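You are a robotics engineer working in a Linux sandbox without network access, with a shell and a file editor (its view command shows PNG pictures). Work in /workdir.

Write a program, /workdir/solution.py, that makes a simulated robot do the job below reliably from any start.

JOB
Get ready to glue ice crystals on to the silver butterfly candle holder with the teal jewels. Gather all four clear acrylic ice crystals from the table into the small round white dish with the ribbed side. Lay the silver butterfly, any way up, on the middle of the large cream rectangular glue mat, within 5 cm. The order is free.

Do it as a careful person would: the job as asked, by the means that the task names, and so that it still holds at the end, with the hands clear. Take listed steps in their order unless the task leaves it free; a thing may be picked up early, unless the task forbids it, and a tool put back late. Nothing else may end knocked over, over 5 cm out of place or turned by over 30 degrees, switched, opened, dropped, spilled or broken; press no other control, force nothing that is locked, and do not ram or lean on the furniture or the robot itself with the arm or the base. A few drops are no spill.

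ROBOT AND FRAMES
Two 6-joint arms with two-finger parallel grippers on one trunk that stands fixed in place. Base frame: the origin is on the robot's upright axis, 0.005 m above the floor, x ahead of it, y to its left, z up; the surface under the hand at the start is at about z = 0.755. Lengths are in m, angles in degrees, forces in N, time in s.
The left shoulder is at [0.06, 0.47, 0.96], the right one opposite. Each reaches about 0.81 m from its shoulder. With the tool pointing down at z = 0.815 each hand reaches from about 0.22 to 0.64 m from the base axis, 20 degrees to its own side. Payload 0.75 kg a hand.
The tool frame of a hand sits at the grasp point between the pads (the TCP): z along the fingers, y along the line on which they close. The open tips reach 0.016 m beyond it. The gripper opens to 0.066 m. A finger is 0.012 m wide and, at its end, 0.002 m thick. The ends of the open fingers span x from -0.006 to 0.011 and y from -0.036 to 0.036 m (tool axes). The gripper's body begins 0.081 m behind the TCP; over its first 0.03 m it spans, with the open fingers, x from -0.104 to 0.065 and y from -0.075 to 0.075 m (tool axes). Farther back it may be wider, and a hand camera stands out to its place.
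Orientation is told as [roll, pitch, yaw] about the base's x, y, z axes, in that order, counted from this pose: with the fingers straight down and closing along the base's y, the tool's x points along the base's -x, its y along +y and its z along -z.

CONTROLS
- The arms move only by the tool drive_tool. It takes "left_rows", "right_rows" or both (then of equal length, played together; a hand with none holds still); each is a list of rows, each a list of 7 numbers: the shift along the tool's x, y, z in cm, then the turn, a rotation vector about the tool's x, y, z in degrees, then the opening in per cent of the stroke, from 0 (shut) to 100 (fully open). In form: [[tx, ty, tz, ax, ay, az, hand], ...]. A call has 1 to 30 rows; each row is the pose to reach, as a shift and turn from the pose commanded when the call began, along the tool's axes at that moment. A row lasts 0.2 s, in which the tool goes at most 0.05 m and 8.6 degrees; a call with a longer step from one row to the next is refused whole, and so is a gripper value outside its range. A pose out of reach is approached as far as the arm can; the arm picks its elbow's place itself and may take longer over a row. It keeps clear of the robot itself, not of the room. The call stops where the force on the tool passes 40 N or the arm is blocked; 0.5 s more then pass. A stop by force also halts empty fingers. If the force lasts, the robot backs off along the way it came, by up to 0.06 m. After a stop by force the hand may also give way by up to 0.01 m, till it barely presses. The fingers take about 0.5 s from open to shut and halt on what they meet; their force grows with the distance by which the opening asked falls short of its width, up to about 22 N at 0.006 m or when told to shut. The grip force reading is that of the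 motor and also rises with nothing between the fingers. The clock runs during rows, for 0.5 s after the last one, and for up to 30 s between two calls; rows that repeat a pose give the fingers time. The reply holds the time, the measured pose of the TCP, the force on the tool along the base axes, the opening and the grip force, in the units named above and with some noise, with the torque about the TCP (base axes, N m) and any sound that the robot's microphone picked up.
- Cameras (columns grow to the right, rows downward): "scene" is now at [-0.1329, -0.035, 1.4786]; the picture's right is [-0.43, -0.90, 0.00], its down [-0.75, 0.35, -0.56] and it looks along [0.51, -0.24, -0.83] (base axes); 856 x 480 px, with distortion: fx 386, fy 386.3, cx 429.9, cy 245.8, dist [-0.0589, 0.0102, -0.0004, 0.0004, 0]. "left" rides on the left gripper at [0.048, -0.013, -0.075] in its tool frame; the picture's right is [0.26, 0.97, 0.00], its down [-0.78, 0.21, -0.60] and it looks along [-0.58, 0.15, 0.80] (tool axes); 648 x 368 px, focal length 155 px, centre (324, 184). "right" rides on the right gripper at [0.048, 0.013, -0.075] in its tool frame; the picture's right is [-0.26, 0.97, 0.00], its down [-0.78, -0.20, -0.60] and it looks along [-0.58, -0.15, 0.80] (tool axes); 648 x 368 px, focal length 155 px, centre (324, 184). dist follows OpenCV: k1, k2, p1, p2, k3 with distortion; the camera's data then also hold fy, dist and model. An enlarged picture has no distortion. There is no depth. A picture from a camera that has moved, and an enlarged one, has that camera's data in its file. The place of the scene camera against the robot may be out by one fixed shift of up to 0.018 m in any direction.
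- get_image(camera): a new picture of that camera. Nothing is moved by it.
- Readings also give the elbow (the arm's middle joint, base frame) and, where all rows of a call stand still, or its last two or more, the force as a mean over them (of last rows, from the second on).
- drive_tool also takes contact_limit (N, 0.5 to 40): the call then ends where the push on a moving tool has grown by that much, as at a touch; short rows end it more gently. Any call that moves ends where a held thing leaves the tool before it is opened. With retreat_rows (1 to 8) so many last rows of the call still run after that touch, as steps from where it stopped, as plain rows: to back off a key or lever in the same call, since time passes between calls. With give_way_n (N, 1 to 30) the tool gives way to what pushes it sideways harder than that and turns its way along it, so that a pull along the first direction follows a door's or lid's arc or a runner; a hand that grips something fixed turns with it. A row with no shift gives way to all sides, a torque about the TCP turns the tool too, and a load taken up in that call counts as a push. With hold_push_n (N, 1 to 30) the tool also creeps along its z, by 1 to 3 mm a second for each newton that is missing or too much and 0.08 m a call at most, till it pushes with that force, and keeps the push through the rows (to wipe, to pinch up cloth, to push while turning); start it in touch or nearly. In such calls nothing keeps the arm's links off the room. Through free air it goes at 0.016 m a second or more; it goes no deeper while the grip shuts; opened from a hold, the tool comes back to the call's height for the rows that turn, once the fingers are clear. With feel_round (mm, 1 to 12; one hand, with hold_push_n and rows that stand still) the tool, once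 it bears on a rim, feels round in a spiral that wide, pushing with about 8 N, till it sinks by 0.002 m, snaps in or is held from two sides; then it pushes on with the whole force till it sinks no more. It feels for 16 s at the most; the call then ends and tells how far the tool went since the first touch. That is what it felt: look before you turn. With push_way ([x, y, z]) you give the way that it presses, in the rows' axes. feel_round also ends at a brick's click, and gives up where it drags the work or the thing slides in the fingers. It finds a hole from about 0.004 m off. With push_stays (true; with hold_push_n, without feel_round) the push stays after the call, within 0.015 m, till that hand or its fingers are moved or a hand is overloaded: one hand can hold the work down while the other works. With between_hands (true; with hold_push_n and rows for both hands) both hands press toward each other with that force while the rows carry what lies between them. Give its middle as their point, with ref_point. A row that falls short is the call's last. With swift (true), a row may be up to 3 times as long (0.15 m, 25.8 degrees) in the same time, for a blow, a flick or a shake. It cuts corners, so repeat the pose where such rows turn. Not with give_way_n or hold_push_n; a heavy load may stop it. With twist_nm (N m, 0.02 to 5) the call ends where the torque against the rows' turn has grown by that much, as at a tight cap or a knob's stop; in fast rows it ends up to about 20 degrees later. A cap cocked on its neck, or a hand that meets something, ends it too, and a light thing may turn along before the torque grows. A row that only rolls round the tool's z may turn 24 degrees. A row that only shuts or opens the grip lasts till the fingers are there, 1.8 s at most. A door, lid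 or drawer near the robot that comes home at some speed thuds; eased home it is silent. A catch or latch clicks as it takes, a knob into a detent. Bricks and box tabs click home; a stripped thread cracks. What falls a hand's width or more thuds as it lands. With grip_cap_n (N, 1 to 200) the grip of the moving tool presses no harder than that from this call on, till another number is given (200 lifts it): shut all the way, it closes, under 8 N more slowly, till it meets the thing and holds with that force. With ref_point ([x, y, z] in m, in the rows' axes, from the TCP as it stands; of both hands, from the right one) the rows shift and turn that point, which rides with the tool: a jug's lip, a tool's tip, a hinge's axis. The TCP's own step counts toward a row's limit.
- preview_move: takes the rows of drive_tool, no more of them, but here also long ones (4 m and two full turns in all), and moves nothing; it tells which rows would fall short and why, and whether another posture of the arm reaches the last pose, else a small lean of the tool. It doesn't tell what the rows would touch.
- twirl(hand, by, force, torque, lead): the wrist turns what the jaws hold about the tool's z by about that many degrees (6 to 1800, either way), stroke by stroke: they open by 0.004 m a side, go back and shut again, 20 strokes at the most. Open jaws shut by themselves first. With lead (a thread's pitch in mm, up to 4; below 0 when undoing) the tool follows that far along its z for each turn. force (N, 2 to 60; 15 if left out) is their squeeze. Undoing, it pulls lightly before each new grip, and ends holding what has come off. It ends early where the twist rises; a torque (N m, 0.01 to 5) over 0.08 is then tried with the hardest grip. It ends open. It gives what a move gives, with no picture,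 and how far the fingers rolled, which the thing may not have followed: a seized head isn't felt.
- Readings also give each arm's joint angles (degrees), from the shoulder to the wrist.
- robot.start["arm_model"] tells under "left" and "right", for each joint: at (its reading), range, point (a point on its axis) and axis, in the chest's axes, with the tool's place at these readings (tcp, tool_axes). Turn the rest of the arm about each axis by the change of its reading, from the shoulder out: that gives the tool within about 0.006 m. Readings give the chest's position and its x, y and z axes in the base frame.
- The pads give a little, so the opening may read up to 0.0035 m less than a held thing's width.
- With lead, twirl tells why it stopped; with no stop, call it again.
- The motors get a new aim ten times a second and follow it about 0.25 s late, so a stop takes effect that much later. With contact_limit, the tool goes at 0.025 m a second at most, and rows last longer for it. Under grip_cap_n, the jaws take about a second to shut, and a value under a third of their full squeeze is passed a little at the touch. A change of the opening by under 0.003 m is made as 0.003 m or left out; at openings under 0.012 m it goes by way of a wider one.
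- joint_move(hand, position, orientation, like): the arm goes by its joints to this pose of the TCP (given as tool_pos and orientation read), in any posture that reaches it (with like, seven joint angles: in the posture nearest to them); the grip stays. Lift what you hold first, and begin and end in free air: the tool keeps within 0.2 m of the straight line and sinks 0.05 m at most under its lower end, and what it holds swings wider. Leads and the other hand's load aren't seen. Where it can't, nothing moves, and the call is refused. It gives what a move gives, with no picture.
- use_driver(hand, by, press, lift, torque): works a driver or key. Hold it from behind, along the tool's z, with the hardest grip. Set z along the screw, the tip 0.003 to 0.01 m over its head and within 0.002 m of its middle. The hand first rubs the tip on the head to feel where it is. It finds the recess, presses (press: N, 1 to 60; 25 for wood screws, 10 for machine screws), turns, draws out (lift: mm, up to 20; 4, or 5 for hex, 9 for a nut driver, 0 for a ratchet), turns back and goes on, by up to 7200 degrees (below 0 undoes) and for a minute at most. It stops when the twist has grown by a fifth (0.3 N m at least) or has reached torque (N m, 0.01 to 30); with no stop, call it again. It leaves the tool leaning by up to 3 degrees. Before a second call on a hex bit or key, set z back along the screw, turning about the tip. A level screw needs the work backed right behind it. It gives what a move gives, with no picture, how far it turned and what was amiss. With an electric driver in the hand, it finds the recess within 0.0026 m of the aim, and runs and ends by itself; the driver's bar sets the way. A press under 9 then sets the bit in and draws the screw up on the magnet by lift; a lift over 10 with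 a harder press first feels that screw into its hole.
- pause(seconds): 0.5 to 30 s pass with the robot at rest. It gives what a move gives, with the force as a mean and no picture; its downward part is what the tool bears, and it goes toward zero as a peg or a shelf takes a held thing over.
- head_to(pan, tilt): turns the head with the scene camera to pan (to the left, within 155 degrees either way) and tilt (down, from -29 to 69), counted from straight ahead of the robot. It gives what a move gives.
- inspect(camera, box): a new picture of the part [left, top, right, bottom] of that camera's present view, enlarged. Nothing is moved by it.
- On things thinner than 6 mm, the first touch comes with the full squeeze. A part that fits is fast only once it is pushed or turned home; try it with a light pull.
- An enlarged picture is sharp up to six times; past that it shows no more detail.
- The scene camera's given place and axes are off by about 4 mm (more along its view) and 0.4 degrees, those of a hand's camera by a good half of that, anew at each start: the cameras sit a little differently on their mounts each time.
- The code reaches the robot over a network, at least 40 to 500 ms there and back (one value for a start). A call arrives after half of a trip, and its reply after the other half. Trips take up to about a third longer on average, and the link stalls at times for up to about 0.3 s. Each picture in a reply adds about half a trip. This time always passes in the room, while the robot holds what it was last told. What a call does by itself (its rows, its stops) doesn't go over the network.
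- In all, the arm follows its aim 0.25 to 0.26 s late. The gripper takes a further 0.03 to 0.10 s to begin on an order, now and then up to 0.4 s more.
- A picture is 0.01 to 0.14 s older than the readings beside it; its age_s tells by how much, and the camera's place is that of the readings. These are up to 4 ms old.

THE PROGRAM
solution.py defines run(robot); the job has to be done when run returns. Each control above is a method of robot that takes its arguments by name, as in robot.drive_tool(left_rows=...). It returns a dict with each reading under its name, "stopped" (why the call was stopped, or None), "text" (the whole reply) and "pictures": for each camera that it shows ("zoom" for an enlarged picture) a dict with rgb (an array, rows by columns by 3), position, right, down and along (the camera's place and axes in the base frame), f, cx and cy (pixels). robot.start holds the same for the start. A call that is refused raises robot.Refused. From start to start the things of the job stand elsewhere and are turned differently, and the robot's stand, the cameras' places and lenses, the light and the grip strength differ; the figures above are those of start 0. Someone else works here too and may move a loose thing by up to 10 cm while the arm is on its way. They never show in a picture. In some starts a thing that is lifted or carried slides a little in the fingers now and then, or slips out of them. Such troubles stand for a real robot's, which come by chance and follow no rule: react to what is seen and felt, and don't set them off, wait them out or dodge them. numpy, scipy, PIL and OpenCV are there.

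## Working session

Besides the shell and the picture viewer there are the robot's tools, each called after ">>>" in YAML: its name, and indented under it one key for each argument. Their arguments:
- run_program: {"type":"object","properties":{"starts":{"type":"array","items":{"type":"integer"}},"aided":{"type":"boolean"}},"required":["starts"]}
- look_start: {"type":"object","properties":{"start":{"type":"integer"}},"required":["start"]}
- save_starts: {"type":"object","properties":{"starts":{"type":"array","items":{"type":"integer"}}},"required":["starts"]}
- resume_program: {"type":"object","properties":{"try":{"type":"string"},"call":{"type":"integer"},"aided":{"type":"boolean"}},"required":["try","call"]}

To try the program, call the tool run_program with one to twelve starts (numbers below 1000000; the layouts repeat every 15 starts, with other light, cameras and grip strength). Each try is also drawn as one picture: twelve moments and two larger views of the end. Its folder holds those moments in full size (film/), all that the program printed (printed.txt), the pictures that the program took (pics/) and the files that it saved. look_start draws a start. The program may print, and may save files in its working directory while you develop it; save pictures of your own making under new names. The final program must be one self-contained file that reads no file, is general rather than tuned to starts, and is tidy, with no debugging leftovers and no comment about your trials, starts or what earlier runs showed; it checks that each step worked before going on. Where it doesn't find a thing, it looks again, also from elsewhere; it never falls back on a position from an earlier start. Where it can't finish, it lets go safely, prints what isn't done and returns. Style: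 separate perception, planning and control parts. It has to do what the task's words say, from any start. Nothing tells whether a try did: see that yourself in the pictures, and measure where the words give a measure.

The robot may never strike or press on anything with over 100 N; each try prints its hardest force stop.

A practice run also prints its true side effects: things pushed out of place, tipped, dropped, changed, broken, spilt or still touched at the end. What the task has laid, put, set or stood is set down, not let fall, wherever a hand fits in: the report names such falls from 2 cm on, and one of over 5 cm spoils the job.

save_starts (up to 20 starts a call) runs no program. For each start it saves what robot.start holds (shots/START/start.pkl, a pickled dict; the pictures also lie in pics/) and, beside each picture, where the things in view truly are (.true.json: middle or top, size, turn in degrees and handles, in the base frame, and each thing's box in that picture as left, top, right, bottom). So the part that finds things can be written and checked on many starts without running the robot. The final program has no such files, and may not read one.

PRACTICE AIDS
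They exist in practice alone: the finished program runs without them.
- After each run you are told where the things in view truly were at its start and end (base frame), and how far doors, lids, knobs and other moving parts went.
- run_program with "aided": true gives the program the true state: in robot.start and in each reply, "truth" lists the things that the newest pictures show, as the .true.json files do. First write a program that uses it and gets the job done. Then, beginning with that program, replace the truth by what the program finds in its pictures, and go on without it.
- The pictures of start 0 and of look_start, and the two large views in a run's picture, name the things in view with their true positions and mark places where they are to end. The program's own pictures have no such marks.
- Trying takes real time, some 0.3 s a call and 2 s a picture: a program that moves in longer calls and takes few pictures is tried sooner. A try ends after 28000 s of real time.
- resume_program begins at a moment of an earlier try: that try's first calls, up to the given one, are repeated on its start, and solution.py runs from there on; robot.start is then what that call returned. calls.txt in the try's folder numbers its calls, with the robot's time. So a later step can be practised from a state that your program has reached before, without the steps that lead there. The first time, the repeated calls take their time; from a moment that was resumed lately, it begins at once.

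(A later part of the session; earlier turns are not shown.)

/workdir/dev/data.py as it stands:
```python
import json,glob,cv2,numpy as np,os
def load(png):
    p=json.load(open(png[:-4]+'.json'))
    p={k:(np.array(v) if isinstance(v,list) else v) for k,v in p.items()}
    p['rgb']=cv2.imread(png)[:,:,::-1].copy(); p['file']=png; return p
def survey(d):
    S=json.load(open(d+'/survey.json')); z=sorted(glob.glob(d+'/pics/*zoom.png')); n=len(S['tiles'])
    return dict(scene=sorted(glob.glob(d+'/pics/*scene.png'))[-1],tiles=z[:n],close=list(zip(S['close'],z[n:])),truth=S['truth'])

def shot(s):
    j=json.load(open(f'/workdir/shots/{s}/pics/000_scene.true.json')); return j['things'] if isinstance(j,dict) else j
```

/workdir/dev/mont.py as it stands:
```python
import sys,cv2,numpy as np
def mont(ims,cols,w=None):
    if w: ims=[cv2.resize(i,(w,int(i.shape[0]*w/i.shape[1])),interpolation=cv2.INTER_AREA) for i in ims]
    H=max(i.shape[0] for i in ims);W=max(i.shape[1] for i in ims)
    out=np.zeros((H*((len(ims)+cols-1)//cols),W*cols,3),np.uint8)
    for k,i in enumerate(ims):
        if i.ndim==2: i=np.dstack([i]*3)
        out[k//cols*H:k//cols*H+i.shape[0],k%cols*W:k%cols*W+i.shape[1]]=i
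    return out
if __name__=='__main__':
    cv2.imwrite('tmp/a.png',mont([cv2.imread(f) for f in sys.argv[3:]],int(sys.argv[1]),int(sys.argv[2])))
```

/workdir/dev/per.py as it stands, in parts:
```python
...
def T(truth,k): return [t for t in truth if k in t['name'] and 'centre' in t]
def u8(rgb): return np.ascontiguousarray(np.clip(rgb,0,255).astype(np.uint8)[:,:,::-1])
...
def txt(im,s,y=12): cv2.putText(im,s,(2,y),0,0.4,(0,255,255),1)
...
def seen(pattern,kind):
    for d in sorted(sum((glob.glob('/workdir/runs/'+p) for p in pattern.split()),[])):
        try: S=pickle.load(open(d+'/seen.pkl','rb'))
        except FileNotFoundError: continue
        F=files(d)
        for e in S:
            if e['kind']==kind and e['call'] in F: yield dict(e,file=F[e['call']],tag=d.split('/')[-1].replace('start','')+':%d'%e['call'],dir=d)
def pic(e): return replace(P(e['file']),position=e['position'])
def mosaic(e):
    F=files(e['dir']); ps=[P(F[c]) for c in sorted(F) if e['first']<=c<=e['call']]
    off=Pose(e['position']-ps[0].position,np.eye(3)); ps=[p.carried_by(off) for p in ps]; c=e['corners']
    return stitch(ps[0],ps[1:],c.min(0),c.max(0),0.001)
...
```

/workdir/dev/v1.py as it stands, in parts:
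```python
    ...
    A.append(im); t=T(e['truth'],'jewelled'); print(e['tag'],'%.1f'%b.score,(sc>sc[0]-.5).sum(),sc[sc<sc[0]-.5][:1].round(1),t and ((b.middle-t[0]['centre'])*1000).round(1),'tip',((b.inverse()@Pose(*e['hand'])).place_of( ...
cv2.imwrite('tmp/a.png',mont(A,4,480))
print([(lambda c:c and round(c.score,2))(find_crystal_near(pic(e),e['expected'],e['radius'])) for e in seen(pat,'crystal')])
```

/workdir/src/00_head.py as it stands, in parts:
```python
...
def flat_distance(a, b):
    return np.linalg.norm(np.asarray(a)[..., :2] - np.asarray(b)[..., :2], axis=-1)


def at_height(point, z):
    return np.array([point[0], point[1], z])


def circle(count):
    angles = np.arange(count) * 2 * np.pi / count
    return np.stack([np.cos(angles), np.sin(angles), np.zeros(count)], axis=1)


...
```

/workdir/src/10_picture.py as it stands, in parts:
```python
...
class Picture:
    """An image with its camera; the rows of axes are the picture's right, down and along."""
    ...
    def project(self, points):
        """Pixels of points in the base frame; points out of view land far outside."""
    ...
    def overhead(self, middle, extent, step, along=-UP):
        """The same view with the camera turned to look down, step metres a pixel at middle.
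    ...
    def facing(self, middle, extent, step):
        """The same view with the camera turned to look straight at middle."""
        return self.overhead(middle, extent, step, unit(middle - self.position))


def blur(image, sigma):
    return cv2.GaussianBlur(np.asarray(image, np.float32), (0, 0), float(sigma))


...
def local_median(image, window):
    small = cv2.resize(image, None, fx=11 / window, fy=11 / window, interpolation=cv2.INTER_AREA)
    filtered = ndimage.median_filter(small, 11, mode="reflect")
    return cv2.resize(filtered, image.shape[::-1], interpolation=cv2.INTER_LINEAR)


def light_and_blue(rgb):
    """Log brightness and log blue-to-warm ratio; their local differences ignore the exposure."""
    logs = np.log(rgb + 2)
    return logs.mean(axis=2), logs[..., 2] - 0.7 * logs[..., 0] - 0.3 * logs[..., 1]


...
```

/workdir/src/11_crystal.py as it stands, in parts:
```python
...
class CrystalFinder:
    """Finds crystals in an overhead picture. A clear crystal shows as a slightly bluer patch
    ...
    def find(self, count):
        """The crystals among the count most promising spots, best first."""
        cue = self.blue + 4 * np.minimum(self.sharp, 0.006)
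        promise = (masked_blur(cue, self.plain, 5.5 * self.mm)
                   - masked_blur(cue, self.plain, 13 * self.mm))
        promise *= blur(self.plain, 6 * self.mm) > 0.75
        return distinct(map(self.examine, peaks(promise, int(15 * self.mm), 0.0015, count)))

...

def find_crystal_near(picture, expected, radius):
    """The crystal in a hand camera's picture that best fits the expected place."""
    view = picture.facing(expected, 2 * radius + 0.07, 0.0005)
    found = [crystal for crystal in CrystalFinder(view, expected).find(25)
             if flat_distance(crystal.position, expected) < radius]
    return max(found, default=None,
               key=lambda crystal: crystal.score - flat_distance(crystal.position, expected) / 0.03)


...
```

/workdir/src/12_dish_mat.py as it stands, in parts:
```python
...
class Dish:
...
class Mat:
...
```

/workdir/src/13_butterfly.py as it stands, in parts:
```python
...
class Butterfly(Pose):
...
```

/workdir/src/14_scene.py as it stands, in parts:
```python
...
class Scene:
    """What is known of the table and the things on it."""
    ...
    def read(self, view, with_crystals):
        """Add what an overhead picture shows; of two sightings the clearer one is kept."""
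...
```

>>> run_program:
  starts: [2,4,6,7,8,9,10,11,12,13,14,18]
  aided: true

```text
start 2: the program ran to its end; ended at 345 s after 281 calls; force stops 0; side effects: none; picture: runs/012_start2/film.png
truly, at the start (base frame, m): acrylic ice crystal middle [0.309, 0.682, 0.771], turned -170.0 degrees; acrylic ice crystal middle [0.273, 0.77, 0.771], turned -118.0 degrees; acrylic ice crystal middle [0.405, 0.526, 0.771], turned -143.0 degrees; acrylic ice crystal middle [0.327, 0.563, 0.771], turned 32.0 degrees; jewelled butterfly candle holder middle [0.631, 0.721, 0.782], turned -160.0 degrees; silicone glue mat middle [0.616, 0.36, 0.765], turned 116.0 degrees; bead dish middle [0.516, 0.589, 0.787], turned -48.0 degrees
truly, at the end (base frame, m): acrylic ice crystal middle [0.541, 0.586, 0.779], turned 155.0 degrees; acrylic ice crystal middle [0.507, 0.583, 0.779], turned -171.0 degrees; acrylic ice crystal middle [0.531, 0.572, 0.783], turned 165.0 degrees; acrylic ice crystal middle [0.514, 0.583, 0.792], turned 9.0 degrees; jewelled butterfly candle holder middle [0.632, 0.35, 0.784], turned -164.0 degrees; silicone glue mat middle [0.617, 0.36, 0.765], turned 116.0 degrees; gift card middle [0.232, 1.009, 0.764], turned -41.0 degrees
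truly, parts that move: glue gun trigger slides from 0 (shut) to 8 (open) mm: -0 at the start, -0 to -0 on the way, -0 at the end
AID
Trying again: the left arm stopped: stopped in row 9 (left hand): the held thing left the tool; the commanded pose is now the measured one
Done: the crystals are in the dish and the butterfly lies on the mat.

start 4: the program ran to its end; ended at 309 s after 236 calls; force stops 0; side effects: none; picture: runs/012_start4/film.png
truly, at the start (base frame, m): acrylic ice crystal middle [0.383, 0.202, 0.772], turned -16.0 degrees; bead dish top [0.478, 0.151, 0.773], turned 100.0 degrees; acrylic ice crystal middle [0.48, 0.416, 0.772], turned 173.0 degrees; acrylic ice crystal middle [0.42, 0.353, 0.772], turned 23.0 degrees; acrylic ice crystal middle [0.317, 0.257, 0.772], turned 124.0 degrees; jewelled butterfly candle holder middle [0.642, 0.154, 0.783], turned 159.0 degrees; silicone glue mat middle [0.44, -0.108, 0.765], turned -164.0 degrees; bead dish middle [0.478, 0.151, 0.788], turned 100.0 degrees; tweezers middle [0.575, 0.325, 0.769], turned 12.0 degrees; tweezers leg middle [0.567, 0.329, 0.769], turned to -0.0 degrees (shut 0.0, open 4.0); large rhinestone sheet middle [0.619, 0.249, 0.765], turned -68.0 degrees; wax gem picker middle [0.584, 0.362, 0.768], turned 1.0 degrees; seven-stone rhinestone strip middle [0.528, 0.434, 0.766], turned -81.0 degrees; seven-stone rhinestone strip middle [0.548, 0.437, 0.766], turned -81.0 degrees; hot glue stick middle [0.675, -0.222, 0.876], turned -85.0 degrees; spare rhinestone sheet middle [0.577, 0.442, 0.765], turned -81.0 degrees
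truly, at the end (base frame, m): acrylic ice crystal middle [0.496, 0.131, 0.78], turned -62.0 degrees; bead dish top [0.479, 0.147, 0.773], turned 96.0 degrees; acrylic ice crystal middle [0.471, 0.173, 0.78], turned 178.0 degrees; acrylic ice crystal middle [0.472, 0.138, 0.784], turned -10.0 degrees; acrylic ice crystal middle [0.482, 0.157, 0.782], turned 162.0 degrees; jewelled butterfly candle holder middle [0.448, -0.126, 0.785], turned 120.0 degrees; silicone glue mat middle [0.44, -0.109, 0.765], turned -164.0 degrees
truly, parts that move: tweezers leg turns from 0 (shut) to 4 (open) degrees: -0 at the start, -0 to -0 on the way, -0 at the end; glue gun trigger slides from 0 (shut) to 8 (open) mm: -0 at the start, -0 to -0 on the way, -0 at the end
AID
AID
Done: the crystals are in the dish and the butterfly lies on the mat.

start 6: the program ran to its end; ended at 475 s after 284 calls; force stops 0; side effects: none; picture: runs/012_start6/film.png
truly, at the start (base frame, m): acrylic ice crystal middle [0.421, 0.252, 0.772], turned 50.0 degrees; bead dish top [0.457, 0.094, 0.772], turned -75.0 degrees; acrylic ice crystal middle [0.376, 0.384, 0.772], turned -20.0 degrees; acrylic ice crystal middle [0.471, 0.277, 0.772], turned 76.0 degrees; acrylic ice crystal middle [0.335, 0.073, 0.772], turned 138.0 degrees; jewelled butterfly candle holder middle [0.66, 0.108, 0.783], turned 159.0 degrees; silicone glue mat middle [0.495, -0.199, 0.765], turned 109.0 degrees; bead dish middle [0.457, 0.094, 0.787], turned -75.0 degrees; hot glue stick middle [0.693, -0.268, 0.876], turned -85.0 degrees; tweezers middle [0.593, 0.279, 0.769], turned 12.0 degrees; tweezers leg middle [0.586, 0.282, 0.769], turned to -0.0 degrees (shut 0.0, open 4.0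); large rhinestone sheet middle [0.637, 0.203, 0.765], turned -68.0 degrees; glue gun trigger middle [0.696, -0.307, 0.841], slid to -0.0 (shut 0.0, open 0.008); wax gem picker middle [0.602, 0.315, 0.768], turned 1.0 degrees; cordless glue gun middle [0.698, -0.326, 0.828], turned -85.0 degrees; seven-stone rhinestone strip middle [0.546, 0.387, 0.766], turned -81.0 degrees
truly, at the end (base frame, m): acrylic ice crystal middle [0.477, 0.083, 0.78], turned 81.0 degrees; bead dish top [0.456, 0.094, 0.772], turned -76.0 degrees; acrylic ice crystal middle [0.439, 0.099, 0.78], turned -25.0 degrees; acrylic ice crystal middle [0.452, 0.076, 0.78], turned 83.0 degrees; acrylic ice crystal middle [0.464, 0.106, 0.781], turned 134.0 degrees; jewelled butterfly candle holder middle [0.493, -0.198, 0.784], turned 157.0 degrees; silicone glue mat middle [0.495, -0.199, 0.765], turned 109.0 degrees
truly, parts that move: tweezers leg turns from 0 (shut) to 4 (open) degrees: -0 at the start, -0 to -0 on the way, -0 at the end; glue gun trigger slides from 0 (shut) to 8 (open) mm: -0 at the start, -0 to -0 on the way, -0 at the end
Done: the crystals are in the dish and the butterfly lies on the mat.

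start 7: the program ran to its end; ended at 350 s after 251 calls; force stops 0; side effects: none; picture: runs/012_start7/film.png
truly, at the start (base frame, m): acrylic ice crystal middle [0.32, 0.147, 0.759], turned 179.0 degrees; bead dish top [0.384, 0.068, 0.759], turned -155.0 degrees; acrylic ice crystal middle [0.355, 0.306, 0.759], turned -90.0 degrees; acrylic ice crystal middle [0.349, 0.359, 0.759], turned -35.0 degrees; acrylic ice crystal middle [0.243, 0.09, 0.759], turned -107.0 degrees; jewelled butterfly candle holder middle [0.601, 0.115, 0.77], turned 156.0 degrees; silicone glue mat middle [0.39, -0.203, 0.752], turned -83.0 degrees; bead dish middle [0.384, 0.068, 0.774], turned -155.0 degrees; spare rhinestone sheet middle [0.552, 0.406, 0.752], turned -84.0 degrees; wax gem picker middle [0.555, 0.326, 0.755], turned -2.0 degrees; tweezers leg middle [0.536, 0.293, 0.756], turned to -0.0 degrees (shut 0.0, open 4.0); tweezers middle [0.543, 0.29, 0.756], turned 9.0 degrees; hot glue stick middle [0.651, -0.136, 0.755], turned -88.0 degrees; teaspoon middle [0.559, 0.491, 0.758], turned 0.0 degrees; gift card middle [0.51, 0.599, 0.752], turned -85.0 degrees; cordless glue gun middle [0.617, -0.32, 0.815], turned -88.0 degrees
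truly, at the end (base frame, m): acrylic ice crystal middle [0.394, 0.048, 0.767], turned 142.0 degrees; bead dish top [0.381, 0.069, 0.759], turned -157.0 degrees; acrylic ice crystal middle [0.374, 0.073, 0.767], turned -34.0 degrees; acrylic ice crystal middle [0.371, 0.051, 0.77], turned -70.0 degrees; acrylic ice crystal middle [0.382, 0.068, 0.777], turned -61.0 degrees; jewelled butterfly candle holder middle [0.374, -0.198, 0.771], turned 118.0 degrees; silicone glue mat middle [0.39, -0.204, 0.752], turned -83.0 degrees
truly, parts that move: tweezers leg turns from 0 (shut) to 4 (open) degrees: -0 at the start, -0 to -0 on the way, -0 at the end; glue gun trigger slides from 0 (shut) to 8 (open) mm: -0 at the start, -0 to -0 on the way, -0 at the end
Done: the crystals are in the dish and the butterfly lies on the mat.

start 8: the program ran to its end; ended at 318 s after 235 calls; force stops 0; side effects: none; picture: runs/012_start8/film.png
truly, at the start (base frame, m): acrylic ice crystal middle [0.491, 0.394, 0.772], turned -35.0 degrees; bead dish top [0.462, 0.109, 0.772], turned 111.0 degrees; acrylic ice crystal middle [0.579, 0.436, 0.772], turned 179.0 degrees; acrylic ice crystal middle [0.447, 0.351, 0.772], turned 87.0 degrees; acrylic ice crystal middle [0.405, 0.255, 0.772], turned 119.0 degrees; jewelled butterfly candle holder middle [0.694, 0.185, 0.783], turned 149.0 degrees; silicone glue mat middle [0.432, -0.097, 0.765], turned 152.0 degrees; bead dish middle [0.462, 0.109, 0.787], turned 111.0 degrees; hot glue stick middle [0.662, -0.191, 0.876], turned -95.0 degrees; cordless glue gun middle [0.657, -0.248, 0.828], turned -95.0 degrees; hot glue stick middle [0.551, -0.388, 0.77], turned -95.0 degrees; glue stick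 tray middle [0.564, -0.389, 0.773], turned -95.0 degrees; hot glue stick middle [0.563, -0.391, 0.77], turned -95.0 degrees
truly, at the end (base frame, m): acrylic ice crystal middle [0.48, 0.09, 0.78], turned -57.0 degrees; bead dish top [0.464, 0.107, 0.772], turned 111.0 degrees; acrylic ice crystal middle [0.465, 0.128, 0.78], turned 174.0 degrees; acrylic ice crystal middle [0.469, 0.108, 0.783], turned 8.0 degrees; acrylic ice crystal middle [0.449, 0.116, 0.783], turned -157.0 degrees; jewelled butterfly candle holder middle [0.442, -0.107, 0.784], turned 130.0 degrees; silicone glue mat middle [0.432, -0.097, 0.765], turned 152.0 degrees
truly, parts that move: tweezers leg turns from 0 (shut) to 4 (open) degrees: -0 at the start, -0 to -0 on the way, -0 at the end; glue gun trigger slides from 0 (shut) to 8 (open) mm: -0 at the start, -0 to -0 on the way, -0 at the end
AID
AID
Done: the crystals are in the dish and the butterfly lies on the mat.

start 9: the program ran to its end; ended at 311 s after 237 calls; force stops 0; side effects: none; picture: runs/012_start9/film.png
truly, at the start (base frame, m): acrylic ice crystal middle [0.411, 0.235, 0.775], turned 103.0 degrees; bead dish top [0.39, 0.042, 0.776], turned -84.0 degrees; acrylic ice crystal middle [0.343, 0.214, 0.775], turned -89.0 degrees; acrylic ice crystal middle [0.3, 0.131, 0.775], turned -66.0 degrees; acrylic ice crystal middle [0.291, -0.019, 0.775], turned 94.0 degrees; jewelled butterfly candle holder middle [0.63, 0.061, 0.787], turned 150.0 degrees; silicone glue mat middle [0.401, -0.19, 0.769], turned -90.0 degrees; bead dish middle [0.39, 0.042, 0.791], turned -84.0 degrees; tweezers leg middle [0.585, 0.246, 0.773], turned to -0.0 degrees (shut 0.0, open 4.0); tweezers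 middle [0.592, 0.241, 0.773], turned 3.0 degrees; wax gem picker middle [0.607, 0.276, 0.772], turned -8.0 degrees; spare rhinestone sheet middle [0.613, 0.355, 0.768], turned -90.0 degrees; large rhinestone sheet middle [0.624, 0.159, 0.768], turned -77.0 degrees; hot glue stick middle [0.603, -0.315, 0.88], turned -94.0 degrees; teaspoon middle [0.629, 0.439, 0.775], turned -6.0 degrees
truly, at the end (base frame, m): acrylic ice crystal middle [0.401, 0.021, 0.783], turned 115.0 degrees; bead dish top [0.39, 0.042, 0.776], turned -83.0 degrees; acrylic ice crystal middle [0.389, 0.06, 0.783], turned -16.0 degrees; acrylic ice crystal middle [0.401, 0.043, 0.787], turned -15.0 degrees; jewelled butterfly candle holder middle [0.395, -0.191, 0.788], turned 120.0 degrees; silicone glue mat middle [0.401, -0.19, 0.769], turned -90.0 degrees
truly, parts that move: tweezers leg turns from 0 (shut) to 4 (open) degrees: -0 at the start, -0 to -0 on the way, -0 at the end; glue gun trigger slides from 0 (shut) to 8 (open) mm: -0 at the start, -0 to -0 on the way, -0 at the end
Done: the crystals are in the dish and the butterfly lies on the mat.

start 10: the program ran to its end; ended at 359 s after 251 calls; force stops 0; side effects: none; picture: runs/012_start10/film.png
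truly, at the start (base frame, m): acrylic ice crystal middle [0.445, 0.31, 0.766], turned -6.0 degrees; bead dish top [0.506, 0.196, 0.767], turned -10.0 degrees; acrylic ice crystal middle [0.349, 0.325, 0.766], turned 129.0 degrees; acrylic ice crystal middle [0.494, 0.292, 0.766], turned 8.0 degrees; acrylic ice crystal middle [0.403, 0.013, 0.766], turned 104.0 degrees; jewelled butterfly candle holder middle [0.68, 0.149, 0.777], turned 156.0 degrees; silicone glue mat middle [0.441, -0.156, 0.759], turned -127.0 degrees; bead dish middle [0.506, 0.196, 0.782], turned -10.0 degrees; hot glue stick middle [0.692, -0.228, 0.87], turned -88.0 degrees; tweezers middle [0.623, 0.324, 0.763], turned 9.0 degrees; tweezers leg middle [0.616, 0.328, 0.763], turned to -0.0 degrees (shut 0.0, open 4.0); large rhinestone sheet middle [0.663, 0.245, 0.759], turned -71.0 degrees; cordless glue gun middle [0.693, -0.286, 0.823], turned -88.0 degrees; wax gem picker middle [0.635, 0.36, 0.762], turned -2.0 degrees
truly, at the end (base frame, m): acrylic ice crystal middle [0.522, 0.182, 0.774], turned -44.0 degrees; bead dish top [0.505, 0.195, 0.767], turned -11.0 degrees; acrylic ice crystal middle [0.482, 0.205, 0.773], turned 155.0 degrees; acrylic ice crystal middle [0.527, 0.21, 0.774], turned -4.0 degrees; acrylic ice crystal middle [0.505, 0.197, 0.777], turned -178.0 degrees; jewelled butterfly candle holder middle [0.423, -0.158, 0.778], turned 117.0 degrees; silicone glue mat middle [0.44, -0.156, 0.759], turned -127.0 degrees
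truly, parts that move: tweezers leg turns from 0 (shut) to 4 (open) degrees: -0 at the start, -0 to -0 on the way, -0 at the end; glue gun trigger slides from 0 (shut) to 8 (open) mm: -0 at the start, -0 to -0 on the way, -0 at the end
AID
Done: the crystals are in the dish and the butterfly lies on the mat.

start 11: the program ran to its end; ended at 462 s after 330 calls; force stops 0; side effects: none; picture: runs/012_start11/film.png
truly, at the start (base frame, m): acrylic ice crystal middle [0.745, -0.498, 0.768], turned -178.0 degrees; bead dish top [0.574, -0.506, 0.769], turned 68.0 degrees; acrylic ice crystal middle [0.667, -0.469, 0.768], turned 145.0 degrees; acrylic ice crystal middle [0.547, -0.397, 0.768], turned -117.0 degrees; acrylic ice crystal middle [0.46, -0.538, 0.768], turned 131.0 degrees; jewelled butterfly candle holder middle [0.744, -0.716, 0.779], turned 114.0 degrees; silicone glue mat middle [0.426, -0.788, 0.762], turned 172.0 degrees
truly, at the end (base frame, m): acrylic ice crystal middle [0.604, -0.511, 0.776], turned -174.0 degrees; acrylic ice crystal middle [0.586, -0.52, 0.779], turned -79.0 degrees; jewelled butterfly candle holder middle [0.424, -0.788, 0.781], turned 58.0 degrees; silicone glue mat middle [0.426, -0.788, 0.762], turned 172.0 degrees
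truly, parts that move: tweezers leg turns from 0 (shut) to 4 (open) degrees: -0 at the start, -0 to -0 on the way, -0 at the end
Trying again: the left arm stopped: stopped in row 14 (left hand): the arm was blocked; the commanded pose is now the measured one
Trying again: the fingers missed a crystal
Trying again: the fingers missed a crystal
AID
AID
AID
Done: the crystals are in the dish and the butterfly lies on the mat.

start 12: the program ran to its end; ended at 323 s after 243 calls; force stops 0; side effects: none; picture: runs/012_start12/film.png
truly, at the start (base frame, m): acrylic ice crystal middle [0.501, 0.374, 0.772], turned 170.0 degrees; bead dish top [0.454, 0.126, 0.772], turned 165.0 degrees; acrylic ice crystal middle [0.436, 0.439, 0.772], turned -51.0 degrees; acrylic ice crystal middle [0.453, 0.23, 0.772], turned 29.0 degrees; acrylic ice crystal middle [0.319, 0.334, 0.772], turned -176.0 degrees; jewelled butterfly candle holder middle [0.638, 0.184, 0.783], turned 150.0 degrees; silicone glue mat middle [0.381, -0.107, 0.765], turned 36.0 degrees; bead dish middle [0.454, 0.126, 0.787], turned 165.0 degrees; hot glue stick middle [0.615, -0.192, 0.876], turned -94.0 degrees; glue gun trigger middle [0.613, -0.232, 0.841], slid to -0.0 (shut 0.0, open 0.008); cordless glue gun middle [0.612, -0.25, 0.828], turned -94.0 degrees; tweezers middle [0.597, 0.363, 0.769], turned 3.0 degrees; large rhinestone sheet middle [0.63, 0.282, 0.764], turned -76.0 degrees; tweezers leg middle [0.59, 0.368, 0.769], turned to -0.0 degrees (shut 0.0, open 4.0); wax gem picker middle [0.612, 0.398, 0.768], turned -8.0 degrees; hot glue stick middle [0.51, -0.392, 0.77], turned -94.0 degrees
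truly, at the end (base frame, m): acrylic ice crystal middle [0.469, 0.105, 0.78], turned 106.0 degrees; bead dish top [0.452, 0.121, 0.772], turned 164.0 degrees; acrylic ice crystal middle [0.442, 0.124, 0.78], turned -22.0 degrees; acrylic ice crystal middle [0.441, 0.095, 0.782], turned -19.0 degrees; acrylic ice crystal middle [0.452, 0.121, 0.789], turned 145.0 degrees; jewelled butterfly candle holder middle [0.385, -0.124, 0.784], turned 122.0 degrees; silicone glue mat middle [0.381, -0.108, 0.765], turned 36.0 degrees
truly, parts that move: glue gun trigger slides from 0 (shut) to 8 (open) mm: -0 at the start, -0 to -0 on the way, -0 at the end; tweezers leg turns from 0 (shut) to 4 (open) degrees: -0 at the start, -0 to -0 on the way, -0 at the end
Done: the crystals are in the dish and the butterfly lies on the mat.

start 13: the program ran to its end; ended at 344 s after 245 calls; force stops 0; side effects: none; picture: runs/012_start13/film.png
truly, at the start (base frame, m): acrylic ice crystal middle [0.368, 0.28, 0.763], turned 123.0 degrees; bead dish top [0.387, 0.143, 0.764], turned -85.0 degrees; acrylic ice crystal middle [0.305, 0.244, 0.763], turned 19.0 degrees; acrylic ice crystal middle [0.361, 0.337, 0.763], turned -114.0 degrees; acrylic ice crystal middle [0.309, 0.148, 0.763], turned 124.0 degrees; jewelled butterfly candle holder middle [0.602, 0.153, 0.774], turned 157.0 degrees; silicone glue mat middle [0.374, -0.144, 0.757], turned 45.0 degrees; bead dish middle [0.387, 0.143, 0.779], turned -85.0 degrees; tweezers leg middle [0.534, 0.33, 0.76], turned to -0.0 degrees (shut 0.0, open 4.0); wax gem picker middle [0.551, 0.363, 0.759], turned -1.0 degrees; tweezers middle [0.541, 0.327, 0.761], turned 10.0 degrees; spare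 rhinestone sheet middle [0.547, 0.443, 0.756], turned -83.0 degrees; teaspoon middle [0.552, 0.528, 0.763], turned 1.0 degrees; hot glue stick middle [0.624, -0.223, 0.867], turned -87.0 degrees; large rhinestone sheet middle [0.583, 0.25, 0.756], turned -69.0 degrees; gift card middle [0.501, 0.636, 0.756], turned -84.0 degrees
truly, at the end (base frame, m): acrylic ice crystal middle [0.406, 0.121, 0.771], turned 75.0 degrees; bead dish top [0.39, 0.138, 0.764], turned -82.0 degrees; acrylic ice crystal middle [0.376, 0.156, 0.771], turned -47.0 degrees; acrylic ice crystal middle [0.379, 0.115, 0.774], turned -76.0 degrees; acrylic ice crystal middle [0.39, 0.139, 0.776], turned 119.0 degrees; jewelled butterfly candle holder middle [0.383, -0.152, 0.776], turned 118.0 degrees; silicone glue mat middle [0.374, -0.144, 0.757], turned 45.0 degrees
truly, parts that move: tweezers leg turns from 0 (shut) to 4 (open) degrees: -0 at the start, -0 to -0 on the way, -0 at the end; glue gun trigger slides from 0 (shut) to 8 (open) mm: -0 at the start, -0 to -0 on the way, -0 at the end
Done: the crystals are in the dish and the butterfly lies on the mat.

start 14: the program ran to its end; ended at 308 s after 229 calls; force stops 0; side effects: none; picture: runs/012_start14/film.png
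truly, at the start (base frame, m): acrylic ice crystal middle [0.524, 0.274, 0.772], turned -88.0 degrees; bead dish top [0.492, 0.17, 0.772], turned -90.0 degrees; acrylic ice crystal middle [0.435, 0.375, 0.772], turned 159.0 degrees; acrylic ice crystal middle [0.426, 0.285, 0.772], turned -171.0 degrees; acrylic ice crystal middle [0.418, 0.128, 0.772], turned -80.0 degrees; jewelled butterfly candle holder middle [0.685, 0.122, 0.783], turned 160.0 degrees; silicone glue mat middle [0.448, -0.112, 0.765], turned 62.0 degrees; bead dish middle [0.492, 0.17, 0.787], turned -90.0 degrees; tweezers middle [0.614, 0.292, 0.769], turned 13.0 degrees; wax gem picker middle [0.623, 0.329, 0.768], turned 2.0 degrees; large rhinestone sheet middle [0.661, 0.217, 0.765], turned -66.0 degrees; spare rhinestone sheet middle [0.614, 0.408, 0.765], turned -80.0 degrees
truly, at the end (base frame, m): acrylic ice crystal middle [0.515, 0.153, 0.78], turned -44.0 degrees; bead dish top [0.497, 0.17, 0.772], turned -87.0 degrees; acrylic ice crystal middle [0.488, 0.174, 0.78], turned 173.0 degrees; acrylic ice crystal middle [0.505, 0.163, 0.789], turned -173.0 degrees; acrylic ice crystal middle [0.498, 0.172, 0.798], turned -23.0 degrees; jewelled butterfly candle holder middle [0.462, -0.12, 0.784], turned 131.0 degrees; silicone glue mat middle [0.448, -0.112, 0.765], turned 62.0 degrees
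truly, parts that move: tweezers leg turns from 0 (shut) to 4 (open) degrees: -0 at the start, -0 to -0 on the way, -0 at the end; glue gun trigger slides from 0 (shut) to 8 (open) mm: -0 at the start, -0 to -0 on the way, -0 at the end
AID
AID
AID
Done: the crystals are in the dish and the butterfly lies on the mat.

start 18: the program ran to its end; ended at 415 s after 293 calls; force stops 0; side effects: none; picture: runs/012_start18/film.png
truly, at the start (base frame, m): acrylic ice crystal middle [0.365, 0.001, 0.774], turned -38.0 degrees; bead dish top [0.473, -0.083, 0.775], turned 171.0 degrees; acrylic ice crystal middle [0.483, 0.133, 0.774], turned 20.0 degrees; acrylic ice crystal middle [0.274, 0.001, 0.774], turned 99.0 degrees; acrylic ice crystal middle [0.375, -0.097, 0.774], turned 63.0 degrees; jewelled butterfly candle holder middle [0.646, -0.152, 0.786], turned 157.0 degrees; silicone glue mat middle [0.475, -0.448, 0.768], turned 77.0 degrees; bead dish middle [0.473, -0.083, 0.79], turned 171.0 degrees; tweezers leg middle [0.577, 0.025, 0.772], turned to -0.0 degrees (shut 0.0, open 4.0); tweezers middle [0.584, 0.021, 0.772], turned 10.0 degrees; wax gem picker middle [0.595, 0.058, 0.771], turned -1.0 degrees; spare rhinestone sheet middle [0.591, 0.138, 0.767], turned -83.0 degrees; teaspoon middle [0.596, 0.223, 0.774], turned 1.0 degrees; gift card middle [0.545, 0.33, 0.767], turned -84.0 degrees; large rhinestone sheet middle [0.627, -0.056, 0.767], turned -69.0 degrees
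truly, at the end (base frame, m): acrylic ice crystal middle [0.481, -0.059, 0.782], turned 27.0 degrees; bead dish top [0.473, -0.077, 0.775], turned 172.0 degrees; acrylic ice crystal middle [0.476, -0.101, 0.782], turned -28.0 degrees; acrylic ice crystal middle [0.502, -0.068, 0.786], turned 88.0 degrees; acrylic ice crystal middle [0.479, -0.079, 0.786], turned 31.0 degrees; jewelled butterfly candle holder middle [0.471, -0.456, 0.787], turned -169.0 degrees; silicone glue mat middle [0.475, -0.448, 0.768], turned 77.0 degrees
truly, parts that move: tweezers leg turns from 0 (shut) to 4 (open) degrees: -0 at the start, -0 to -0 on the way, -0 at the end
AID
AID
AID
Trying again: the right arm stopped: stopped in row 4 (right hand): the held thing left the tool; the commanded pose is now the measured one
Done: the crystals are in the dish and the butterfly lies on the mat.
```

```bash
cd /workdir && for s in 2 18; do grep -v "mount\|  c \|SCENE" runs/012_start$s/log.txt | grep -B4 -A4 STOPPED | cut -c1-190; echo; done; grep -v "mount\|  c \|SCENE" runs/012_start11/log.txt | cut -c1-160 | head -28; python3 - <<'E'
import pickle
st=pickle.load(open('/workdir/shots/11/start.pkl','rb')); print({k:v for k,v in st.items() if 'pos' in k or 'joint' in k or 'head' in k})
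E
head -c 700 runs/012_start11/calls.txt
```

```text
[209 264]   butterfly [0.6298 0.7262 0.7787] 21.60 d [0.8 1.5 2.3] [ 1.1 -0.9  0.2] [-2.  4. -4.] tip [27.7 15.5  1.1] z [-0.88 -0.47  0.02] w 0.0021
[209 264]   laying 1.302 [0.6074 0.3889 0.8384] [0.632  0.5652 0.8684]
[210 266]    move left [0.5987 0.7484 0.8684] q [ 21.  51.  62.  28.  43. -13.] errs [[0.2, 0.6, 0.8]] rot [-0.1 -0.3  0.1]
[211 266]   butterfly [0.6295 0.7277 0.8067] 21.36 d [-0.5  1.2  0.5] [ 1.2 -2.   0.2] [-1.  4. -4.] tip [27.8 15.5  1.2] z [-0.88 -0.46  0.06] w 0.0018
[212 269] STOPPED drive_tool stopped in row 9 (left hand): the held thing left the tool; the commanded pose is now the measured one [-7.8, -1.3, -0.5] [0.0, 2.0, 1.1]
[212 269] SETBACK the left arm stopped: stopped in row 9 (left hand): the held thing left the tool; the commanded pose is now the measured one
[214 271]    touch 0.0036 [-0.2 -0.2] [0.6231 0.663  0.8664]
[215 273]    grip 0.015 0.015
[235 282] BUTTERFLY off 0.3084

[208 319]    move right [ 0.6362 -0.1109  0.849 ] q [ 37.  64.  44. -32.  38.  81.] errs [[0.1, -0.0, -1.2], [-0.3, -0.1, 0.0]] rot [ 0.1 -0.1 -0.5]
[209 320]    grip 0 0.0019
[210 320]   butterfly [ 0.649  -0.1501  0.7891] 20.45 d [ 0.6 -0.  -0.4] [0.3 0.4 0.2] [3. 1. 3.] tip [30.4 15.   0.1] z [-0.82 -0.57 -0.  ] w 0.0019
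[210 320]   laying 2.6759 [ 0.4338 -0.442   0.8491] [ 0.561  -0.3062  0.8791]
[211 323] STOPPED drive_tool stopped in row 4 (right hand): the held thing left the tool; the commanded pose is now the measured one [0.0, -0.6, -0.3] [-17.0, -15.1, -2.9]
[211 323] SETBACK the right arm stopped: stopped in row 4 (right hand): the held thing left the tool; the commanded pose is now the measured one
[213 325]    touch 0.0041 [-0.9  0.7] [ 0.6378 -0.1124  0.8755]
[214 326]    grip 0.015 0.015
[237 338] BUTTERFLY off 0.3369

[1 4] STOPPED drive_tool stopped in row 14 (left hand): the arm was blocked; the commanded pose is now the measured one [0.5, -0.2, 0.1] [-2.2, 1.1, -3.4]
[1 4] SETBACK the left arm stopped: stopped in row 14 (left hand): the arm was blocked; the commanded pose is now the measured one
[2 5] TEXT ['left hand out of reach, approached as far as the arm can: row 1 (row 1: joint 3, 5 at its end (1 is at the shoulder); short by 0.025 m and 3.0 degr
[21 23] CRYSTAL right [ 0.7606 -0.5217  0.762 ] 0.9492 4.3919
[24 54]    move right [ 0.723  -0.5189  0.8572] q [-4. 57. 57.  0. 24. -0.] errs [[1.7, -0.5, 0.4]] rot [ 0.2 -0.3 -0. ]
[25 54]   crystal [ 0.7606 -0.5217  0.762 ] [-7.9 21.4  0. ] 1.00 [ 8. -2. -6.] tint 0.0197 eu 2.33 ug 1.7 area 434 nar 21.5 shade -0.0107 foreign 0.00278 grain
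[26 56]    move right [ 0.7248 -0.504   0.8322] q [ -6.  60.  56.  22.  24. -30.] errs [[1.5, -0.4, -0.4]] rot [-0.2 -0.1 -0.1]
[27 56]   crystal [ 0.7527 -0.5003  0.762 ] [3.5 2.2 0. ] 0.48 [11. -0. -6.] tint 0.0154 eu 1.31 ug 2.66 area 355 nar 18.7 shade 0.00243 foreign 0 grain 0.00382
[28 58]    move right [ 0.7512 -0.4988  0.8002] q [ -5.  69.  45.  19.  26. -26.] errs [[0.4, -0.7, 0.5]] rot [ 0.2 -0.1 -0.1]
[33 62]    touch 0.0042 [4.8 5.9 3.6 2.6 0.3] [ 0.7508 -0.4994  0.7825]
[34 62]   crystal [ 0.7558 -0.4987  0.7722] [-23.4   2.3   0. ] 0.20 [-13.   2.   4.] tint 0.0333 eu 1.58 ug 5.65 area 438 nar 22.4 shade 0.125 foreign 0.144 gr
[39 68]    move right [ 0.7306 -0.4967  0.784 ] q [ -5.  66.  54.  24.  20. -32.] errs [[-1.4, -0.6, 1.5], [1.7, -0.2, 1.5], [0.1, 1.2, -1.7], [1.5, 0.3, 1.2], 
[40 71]    grip 0 0.0
[42 73]    grip 0.046 0.0463
[42 73] SETBACK the fingers missed a crystal
[58 83] CRYSTAL right [ 0.7669 -0.5159  0.762 ] 0.9503 6.7504
[61 112]    move right [ 0.7292 -0.5134  0.8572] q [-4. 58. 54. -0. 25.  0.] errs [[0.8, 0.5, 2.4]] rot [ 0.2 -0.3  0.1]
[62 112]   crystal [ 0.7669 -0.5159  0.762 ] [-8.1 20.6  0. ] 1.00 [ 5. -1. -6.] tint 0.0244 eu 1.98 ug 1.89 area 393 nar 21.4 shade -0.00977 foreign 0 grain 0.
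[63 114]    move right [ 0.7313 -0.4894  0.8322] q [  1.  61.  53. -21.  25.  28.] errs [[-0.2, -0.4, -0.9]] rot [ 0.1 -0.1 -0. ]
[64 114]   crystal [ 0.7588 -0.4953  0.762 ] [ 6.2 -1.5  0. ] 0.36 [11. -3. -6.] tint 0.0194 eu 1.83 ug 3.42 area 281 nar 16.2 shade 0.0374 foreign 0 grain 0.00
[65 115]    move right [ 0.76   -0.4957  0.8002] q [  0.  71.  40. -17.  28.  25.] errs [[-0.7, 0.9, 0.6]] rot [ 0.1 -0.2 -0.2]
[70 120]    touch 0.0042 [4.2 7.1 2.1 2.2 0.3] [ 0.7602 -0.4948  0.7837]
[71 120]   crystal [ 0.7652 -0.4959  0.7734] [-20.1   9.3   0. ] 0.12 [-9.  7.  5.] tint 0.0287 eu 1.42 ug 6.16 area 591 nar 22.5 shade 0.182 foreign 0.107 grai
[76 126]    move right [ 0.7434 -0.4862  0.7852] q [  1.  69.  48. -23.  23.  31.] errs [[-1.0, 2.1, 1.2], [0.9, -0.3, 1.5], [0.8, -1.3, 1.4], [1.0, -0.9, 1.4],
[77 129]    grip 0 0.0
[79 131]    grip 0.046 0.0457
[79 131] SETBACK the fingers missed a crystal
[95 141] CRYSTAL right [ 0.6807 -0.4928  0.762 ] 1.0 2.1844
{'left_tool_pos': [0.2874, -0.0402, 0.9769], 'left_joint angles': [66.0, 57.8, 0.0, 11.2, 0.1, 113.0, 65.8], 'right_tool_pos': [0.2631, -0.4099, 1.0917], 'right_joint angles': [16.6, -27.2, 0.0, 110.0, -0.1, 97.7, 16.4], 'chest position': [-0.0001, 0.0002, 0.9601], 'head pan, tilt': [-53.7, 33.6]}
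1 3.9 s drive_tool
2 4.7 s drive_tool
3 5.8 s joint_move
4 12.4 s drive_tool
5 15.4 s drive_tool
6 16.9 s drive_tool
7 17.7 s joint_move
8 22.9 s drive_tool
9 23.0 s get_image
10 23.1 s inspect
11 23.2 s inspect
12 23.3 s inspect
13 23.4 s inspect
14 23.5 s inspect
15 23.6 s inspect
16 23.7 s inspect
17 23.8 s inspect
18 23.9 s inspect
19 24.0 s inspect
20 24.1 s inspect
21 24.2 s inspect
22 49.1 s drive_tool
23 52.9 s drive_tool
24 54.1 s drive_tool
25 54.2 s inspect
26 55.7 s drive_tool
27 55.8 s inspect
28 57.5 s drive_tool
29 58.4 s drive_tool
30 59.4 s drive_tool
31 60.4 s drive_tool
32 61.3 s drive_tool
33 62.3 s drive_tool
34 62.4 s inspect
35 63.6 s drive_tool
36 64.6 s drive_tool
37
```

View /workdir/runs/012_start11/film.png

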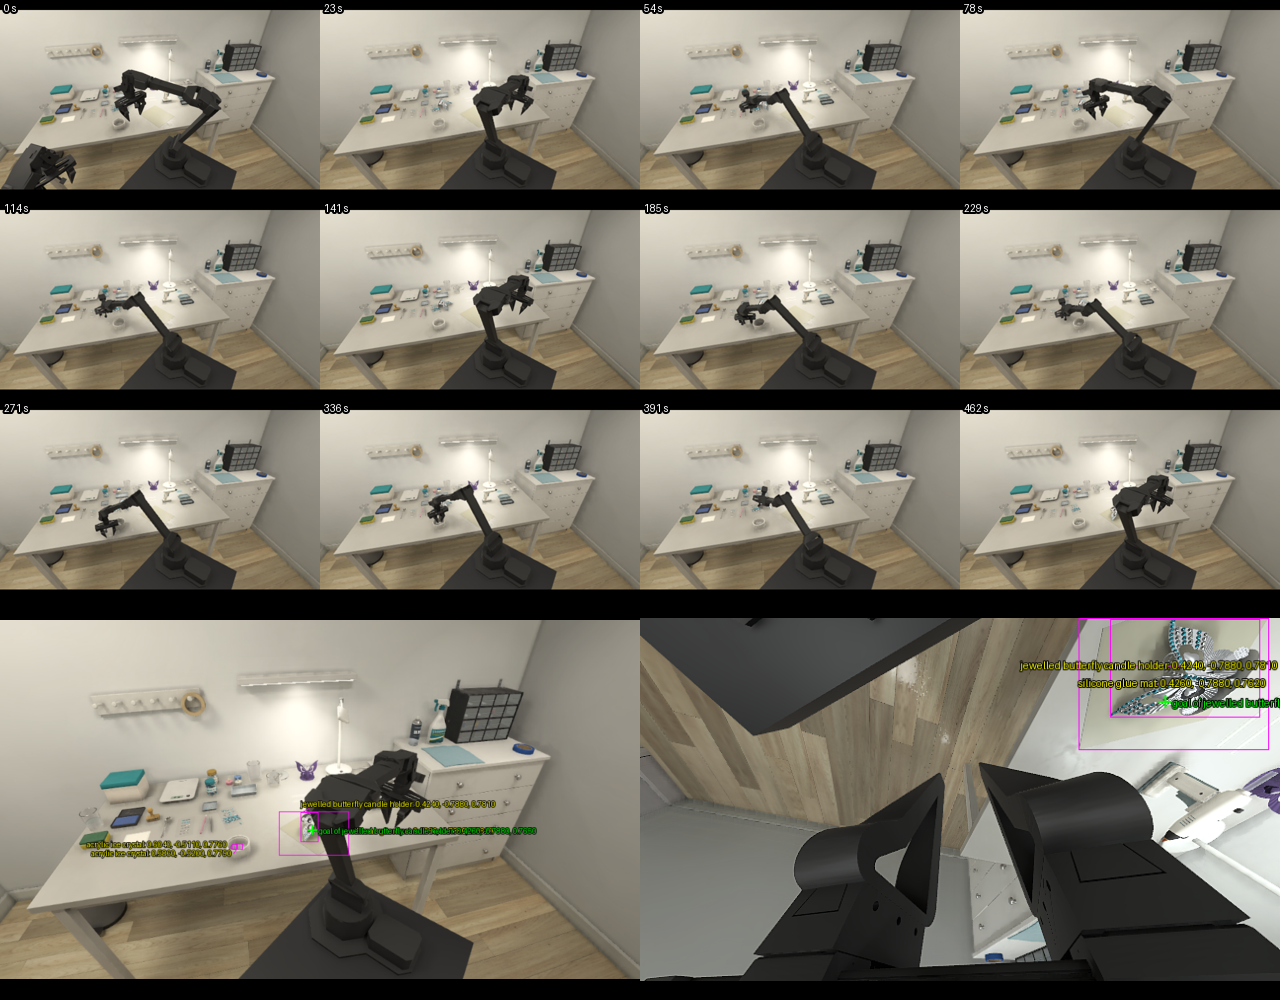

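```bash
cd /workdir && cat > dev/cs.py <<'E'
from per import *
import per,os
def hand_set(pat):
    out=[]
    for e in seen(pat,'crystal'):
        cs=T(e['truth'],'crystal'); t=min(cs,key=lambda t:flat_distance(t['centre'],e['expected']),default=None)
        e['true']=np.array(t['centre']) if t and flat_distance(t['centre'],e['expected'])<e['radius']+.005 else None
        e['low']=np.linalg.norm(e['position']-e['expected'])<.115; out.append(e)
    return out
def scene_set(pat,every=False):
    done=set()
    for e in seen(pat,'scene'):
        if e['dir'] in done and not every: continue
        done.add(e['dir']); f='/workdir/tmp/M%s.pkl'%e['tag']
        if not os.path.exists(f):
            v=mosaic(e); s=Scene(e['table']); s.read(v,False); d=lambda o:o and o.__dict__
            pickle.dump((dict(v.__dict__,rgb=np.float16(v.rgb)),d(s.dish),d(s.mat),d(s.butterfly)),open(f,'wb'))
        v,d,m,b=pickle.load(open(f,'rb')); v=Picture(**dict(v,rgb=np.float32(v['rgb'])))
        s=Scene(e['table'],[],d and Dish(**d),m and Mat(**m),b and Butterfly(**b))
        tb=T(e['truth'],'jewelled'); td=[t.get('centre',t.get('top')) for t in e['truth'] if 'bead dish' in t['name']]
        off=(s.dish.rim-td[0]) if td and s.dish else np.zeros(3)
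        yield e,v,s,[at_height(t['centre']+off,s.table+.007) for t in T(e['truth'],'crystal') if not td or flat_distance(t['centre'],td[0])>.05]
def tile(p,at,c,label,n=150,k=450,half=.036):
    v=p.facing(at,2*half,2*half/n) if abs(p.axes[2,2])<.9999 else p.overhead(at,2*half,2*half/n)
    l=np.log(v.rgb+2); im=u8(128+(l-np.median(l[n//4:-n//4,n//4:-n//4],(0,1)))*k)
    if c is not None:
        for u in v.project(c.info['ring'])[::2]: im[np.clip(int(u[1]+.5),0,n-1),np.clip(int(u[0]+.5),0,n-1)]=(0,0,255); cv2.circle(im,(int(u[0]+.5),int(u[1]+.5)),1,(0,0,255),-1)
    txt(im,label); return im
def info(c): return ' '.join(f'{k} {v:.3g}' for k,v in c.info.items() if k!='ring')
E
python3 - <<'E'
import sys; sys.path.insert(0,'dev')
from cs import *
H=hand_set('01[012]_*'); print(len(H),sum(e['true'] is not None for e in H)); A=[]
for e in H:
    if e['true'] is None: continue
    p=pic(e); c=find_crystal_near(p,e['expected'],e['radius'])
    if not c or c.score<.4: A.append(tile(p,at_height(e['true'],e['expected'][2]) if not e['low'] else e['expected'],None,e['tag'][1:]+(' %.2f'%c.score if c else ' -')))
print(len(A))
for e,v,s,tr in scene_set('01[12]_*'):
    f=CrystalFinder(v,at_height(v.position,s.table+.007)).find(600)
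    for t in tr:
        sc=max([c.score for c in f if flat_distance(c.position,t)<.018],default=0)
        if sc<.4: A.append(tile(v,t,None,'S'+e['tag'][1:]+' %.2f'%sc))
cv2.imwrite('tmp/a.png',mont(A,10))
E
```

```text
320 307
27
```

View /workdir/tmp/a.png

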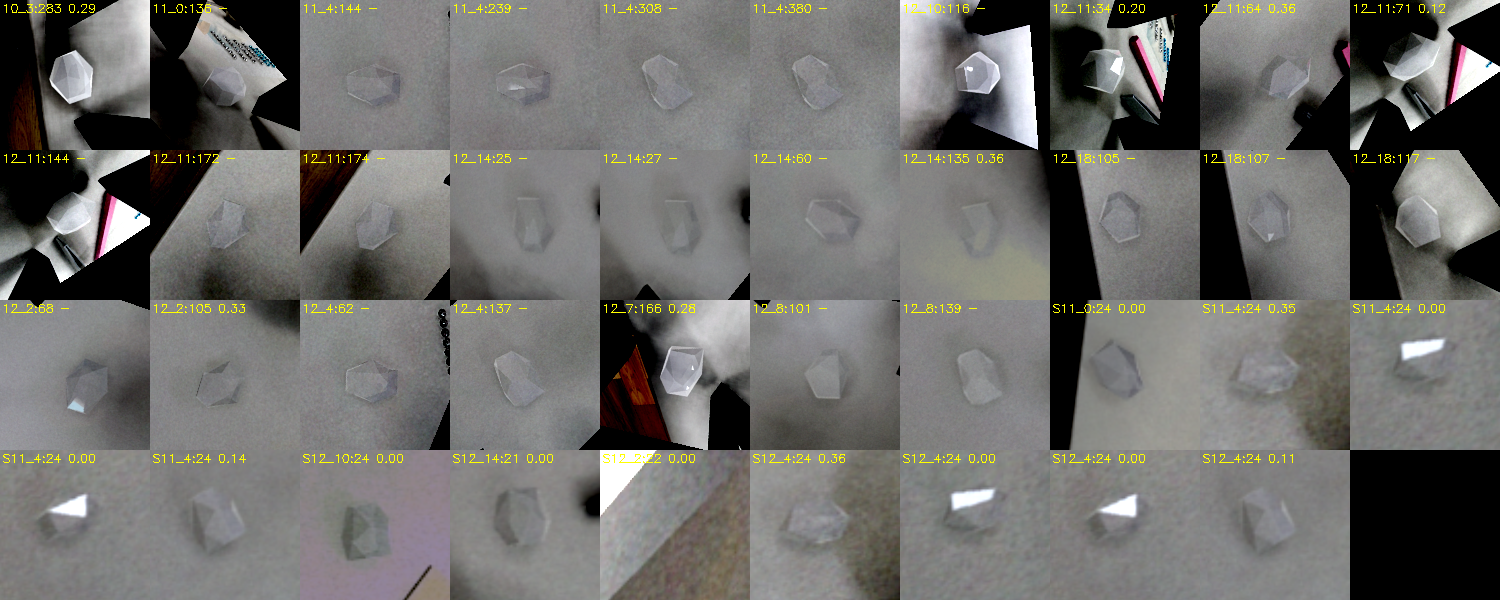

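```bash
cd /workdir && cat > dev/mk.py <<'E'
from cs import *
D=[]
for e in hand_set(sys.argv[1]):
    p=pic(e); v=p.facing(e['expected'],2*e['radius']+.06,.0005)
    D.append(dict(tag=e['tag'],true=e['true'],low=e['low'],expected=e['expected'],radius=e['radius'],view=dict(v.__dict__,rgb=np.float16(v.rgb))))
pickle.dump(D,open('/workdir/tmp/H%s.pkl'%sys.argv[2],'wb'))
E
python3 dev/mk.py '01[012]_*' 1; cat >> dev/cs.py <<'E'
def hands():
    for f in sorted(glob.glob('/workdir/tmp/H[0-9]*.pkl')):
        for e in pickle.load(open(f,'rb')): yield e,Picture(**dict(e['view'],rgb=np.float32(e['view']['rgb'])))
HARD='010_3:283 011_0:136 011_4:144 011_4:308 012_10:116 012_11:34 012_11:64 012_11:71 012_11:144 012_11:172 012_14:25 012_14:27 012_14:60 012_14:135 012_18:105 012_18:117 012_2:68 012_2:105 012_7:166 012_8:101'.split()
E
cat > dev/e1.py <<'E'
from cs import *
def bank(light,mm,s1=.55,s2=1.3,sl=2.0):
    s1=max(s1*mm,.75); s2=s1*2.2; r=int(max(2.5*sl*mm,3*s2)); y,x=np.mgrid[-r:r+1,-r:r+1]; out=[]
    for a in np.arange(12)*np.pi/12:
        u=x*np.cos(a)+y*np.sin(a); w=-x*np.sin(a)+y*np.cos(a)
        ks=[u*np.exp(-.5*(u/s)**2-.5*(w/sl/mm)**2) for s in(s1,s2)]; k=ks[0]/(ks[0]*u).sum()-ks[1]/(ks[1]*u).sum(); k/=k[u>0].sum()
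        out.append(np.abs(cv2.filter2D(light,-1,np.float32(k))))
    return np.array(out)
def sig(v,mm):
    l,b=light_and_blue(v.rgb); s=bank(l,mm).max(0); g=local_median(s,50*mm); return s,g,b
A=[]
def show(v,at,mm,tag):
    s,g,b=sig(v,mm); u=v.project(at).round().astype(int); h=int(32*mm); c=lambda im:cv2.resize(im[u[1]-h:u[1]+h,u[0]-h:u[0]+h],(128,128))
    z=s/g; z=np.clip((z-1.7)/1.5,0,1)*(s>.55*ndimage.maximum_filter(s,int(4*mm)|1)); t=blur(b,1.5*mm); t=c(t); l=c(np.log(v.rgb+2))
    im=np.hstack([u8(128+(l-np.median(l[32:-32,32:-32],(0,1)))*450),u8(np.dstack([c(z)*255]*3)),u8(np.dstack([128+(t-np.median(t[20:-20,20:-20]))*4000]*3))]); txt(im,tag+' g%.4f'%g[u[1],u[0]]); A.append(im)
for e,v in hands():
    if e['tag'] in HARD: show(v,e['expected'] if e['low'] else at_height(e['true'],e['expected'][2]),2,e['tag'])
for e,v,s,tr in scene_set('011_start0 012_start4 012_start10 012_start14'):
    for t in tr: show(v.overhead(t,.2,.001),t,1,e['tag'])
cv2.imwrite('tmp/a.png',mont(A,4))
E
python3 dev/e1.py
```

```text
(no output)
```

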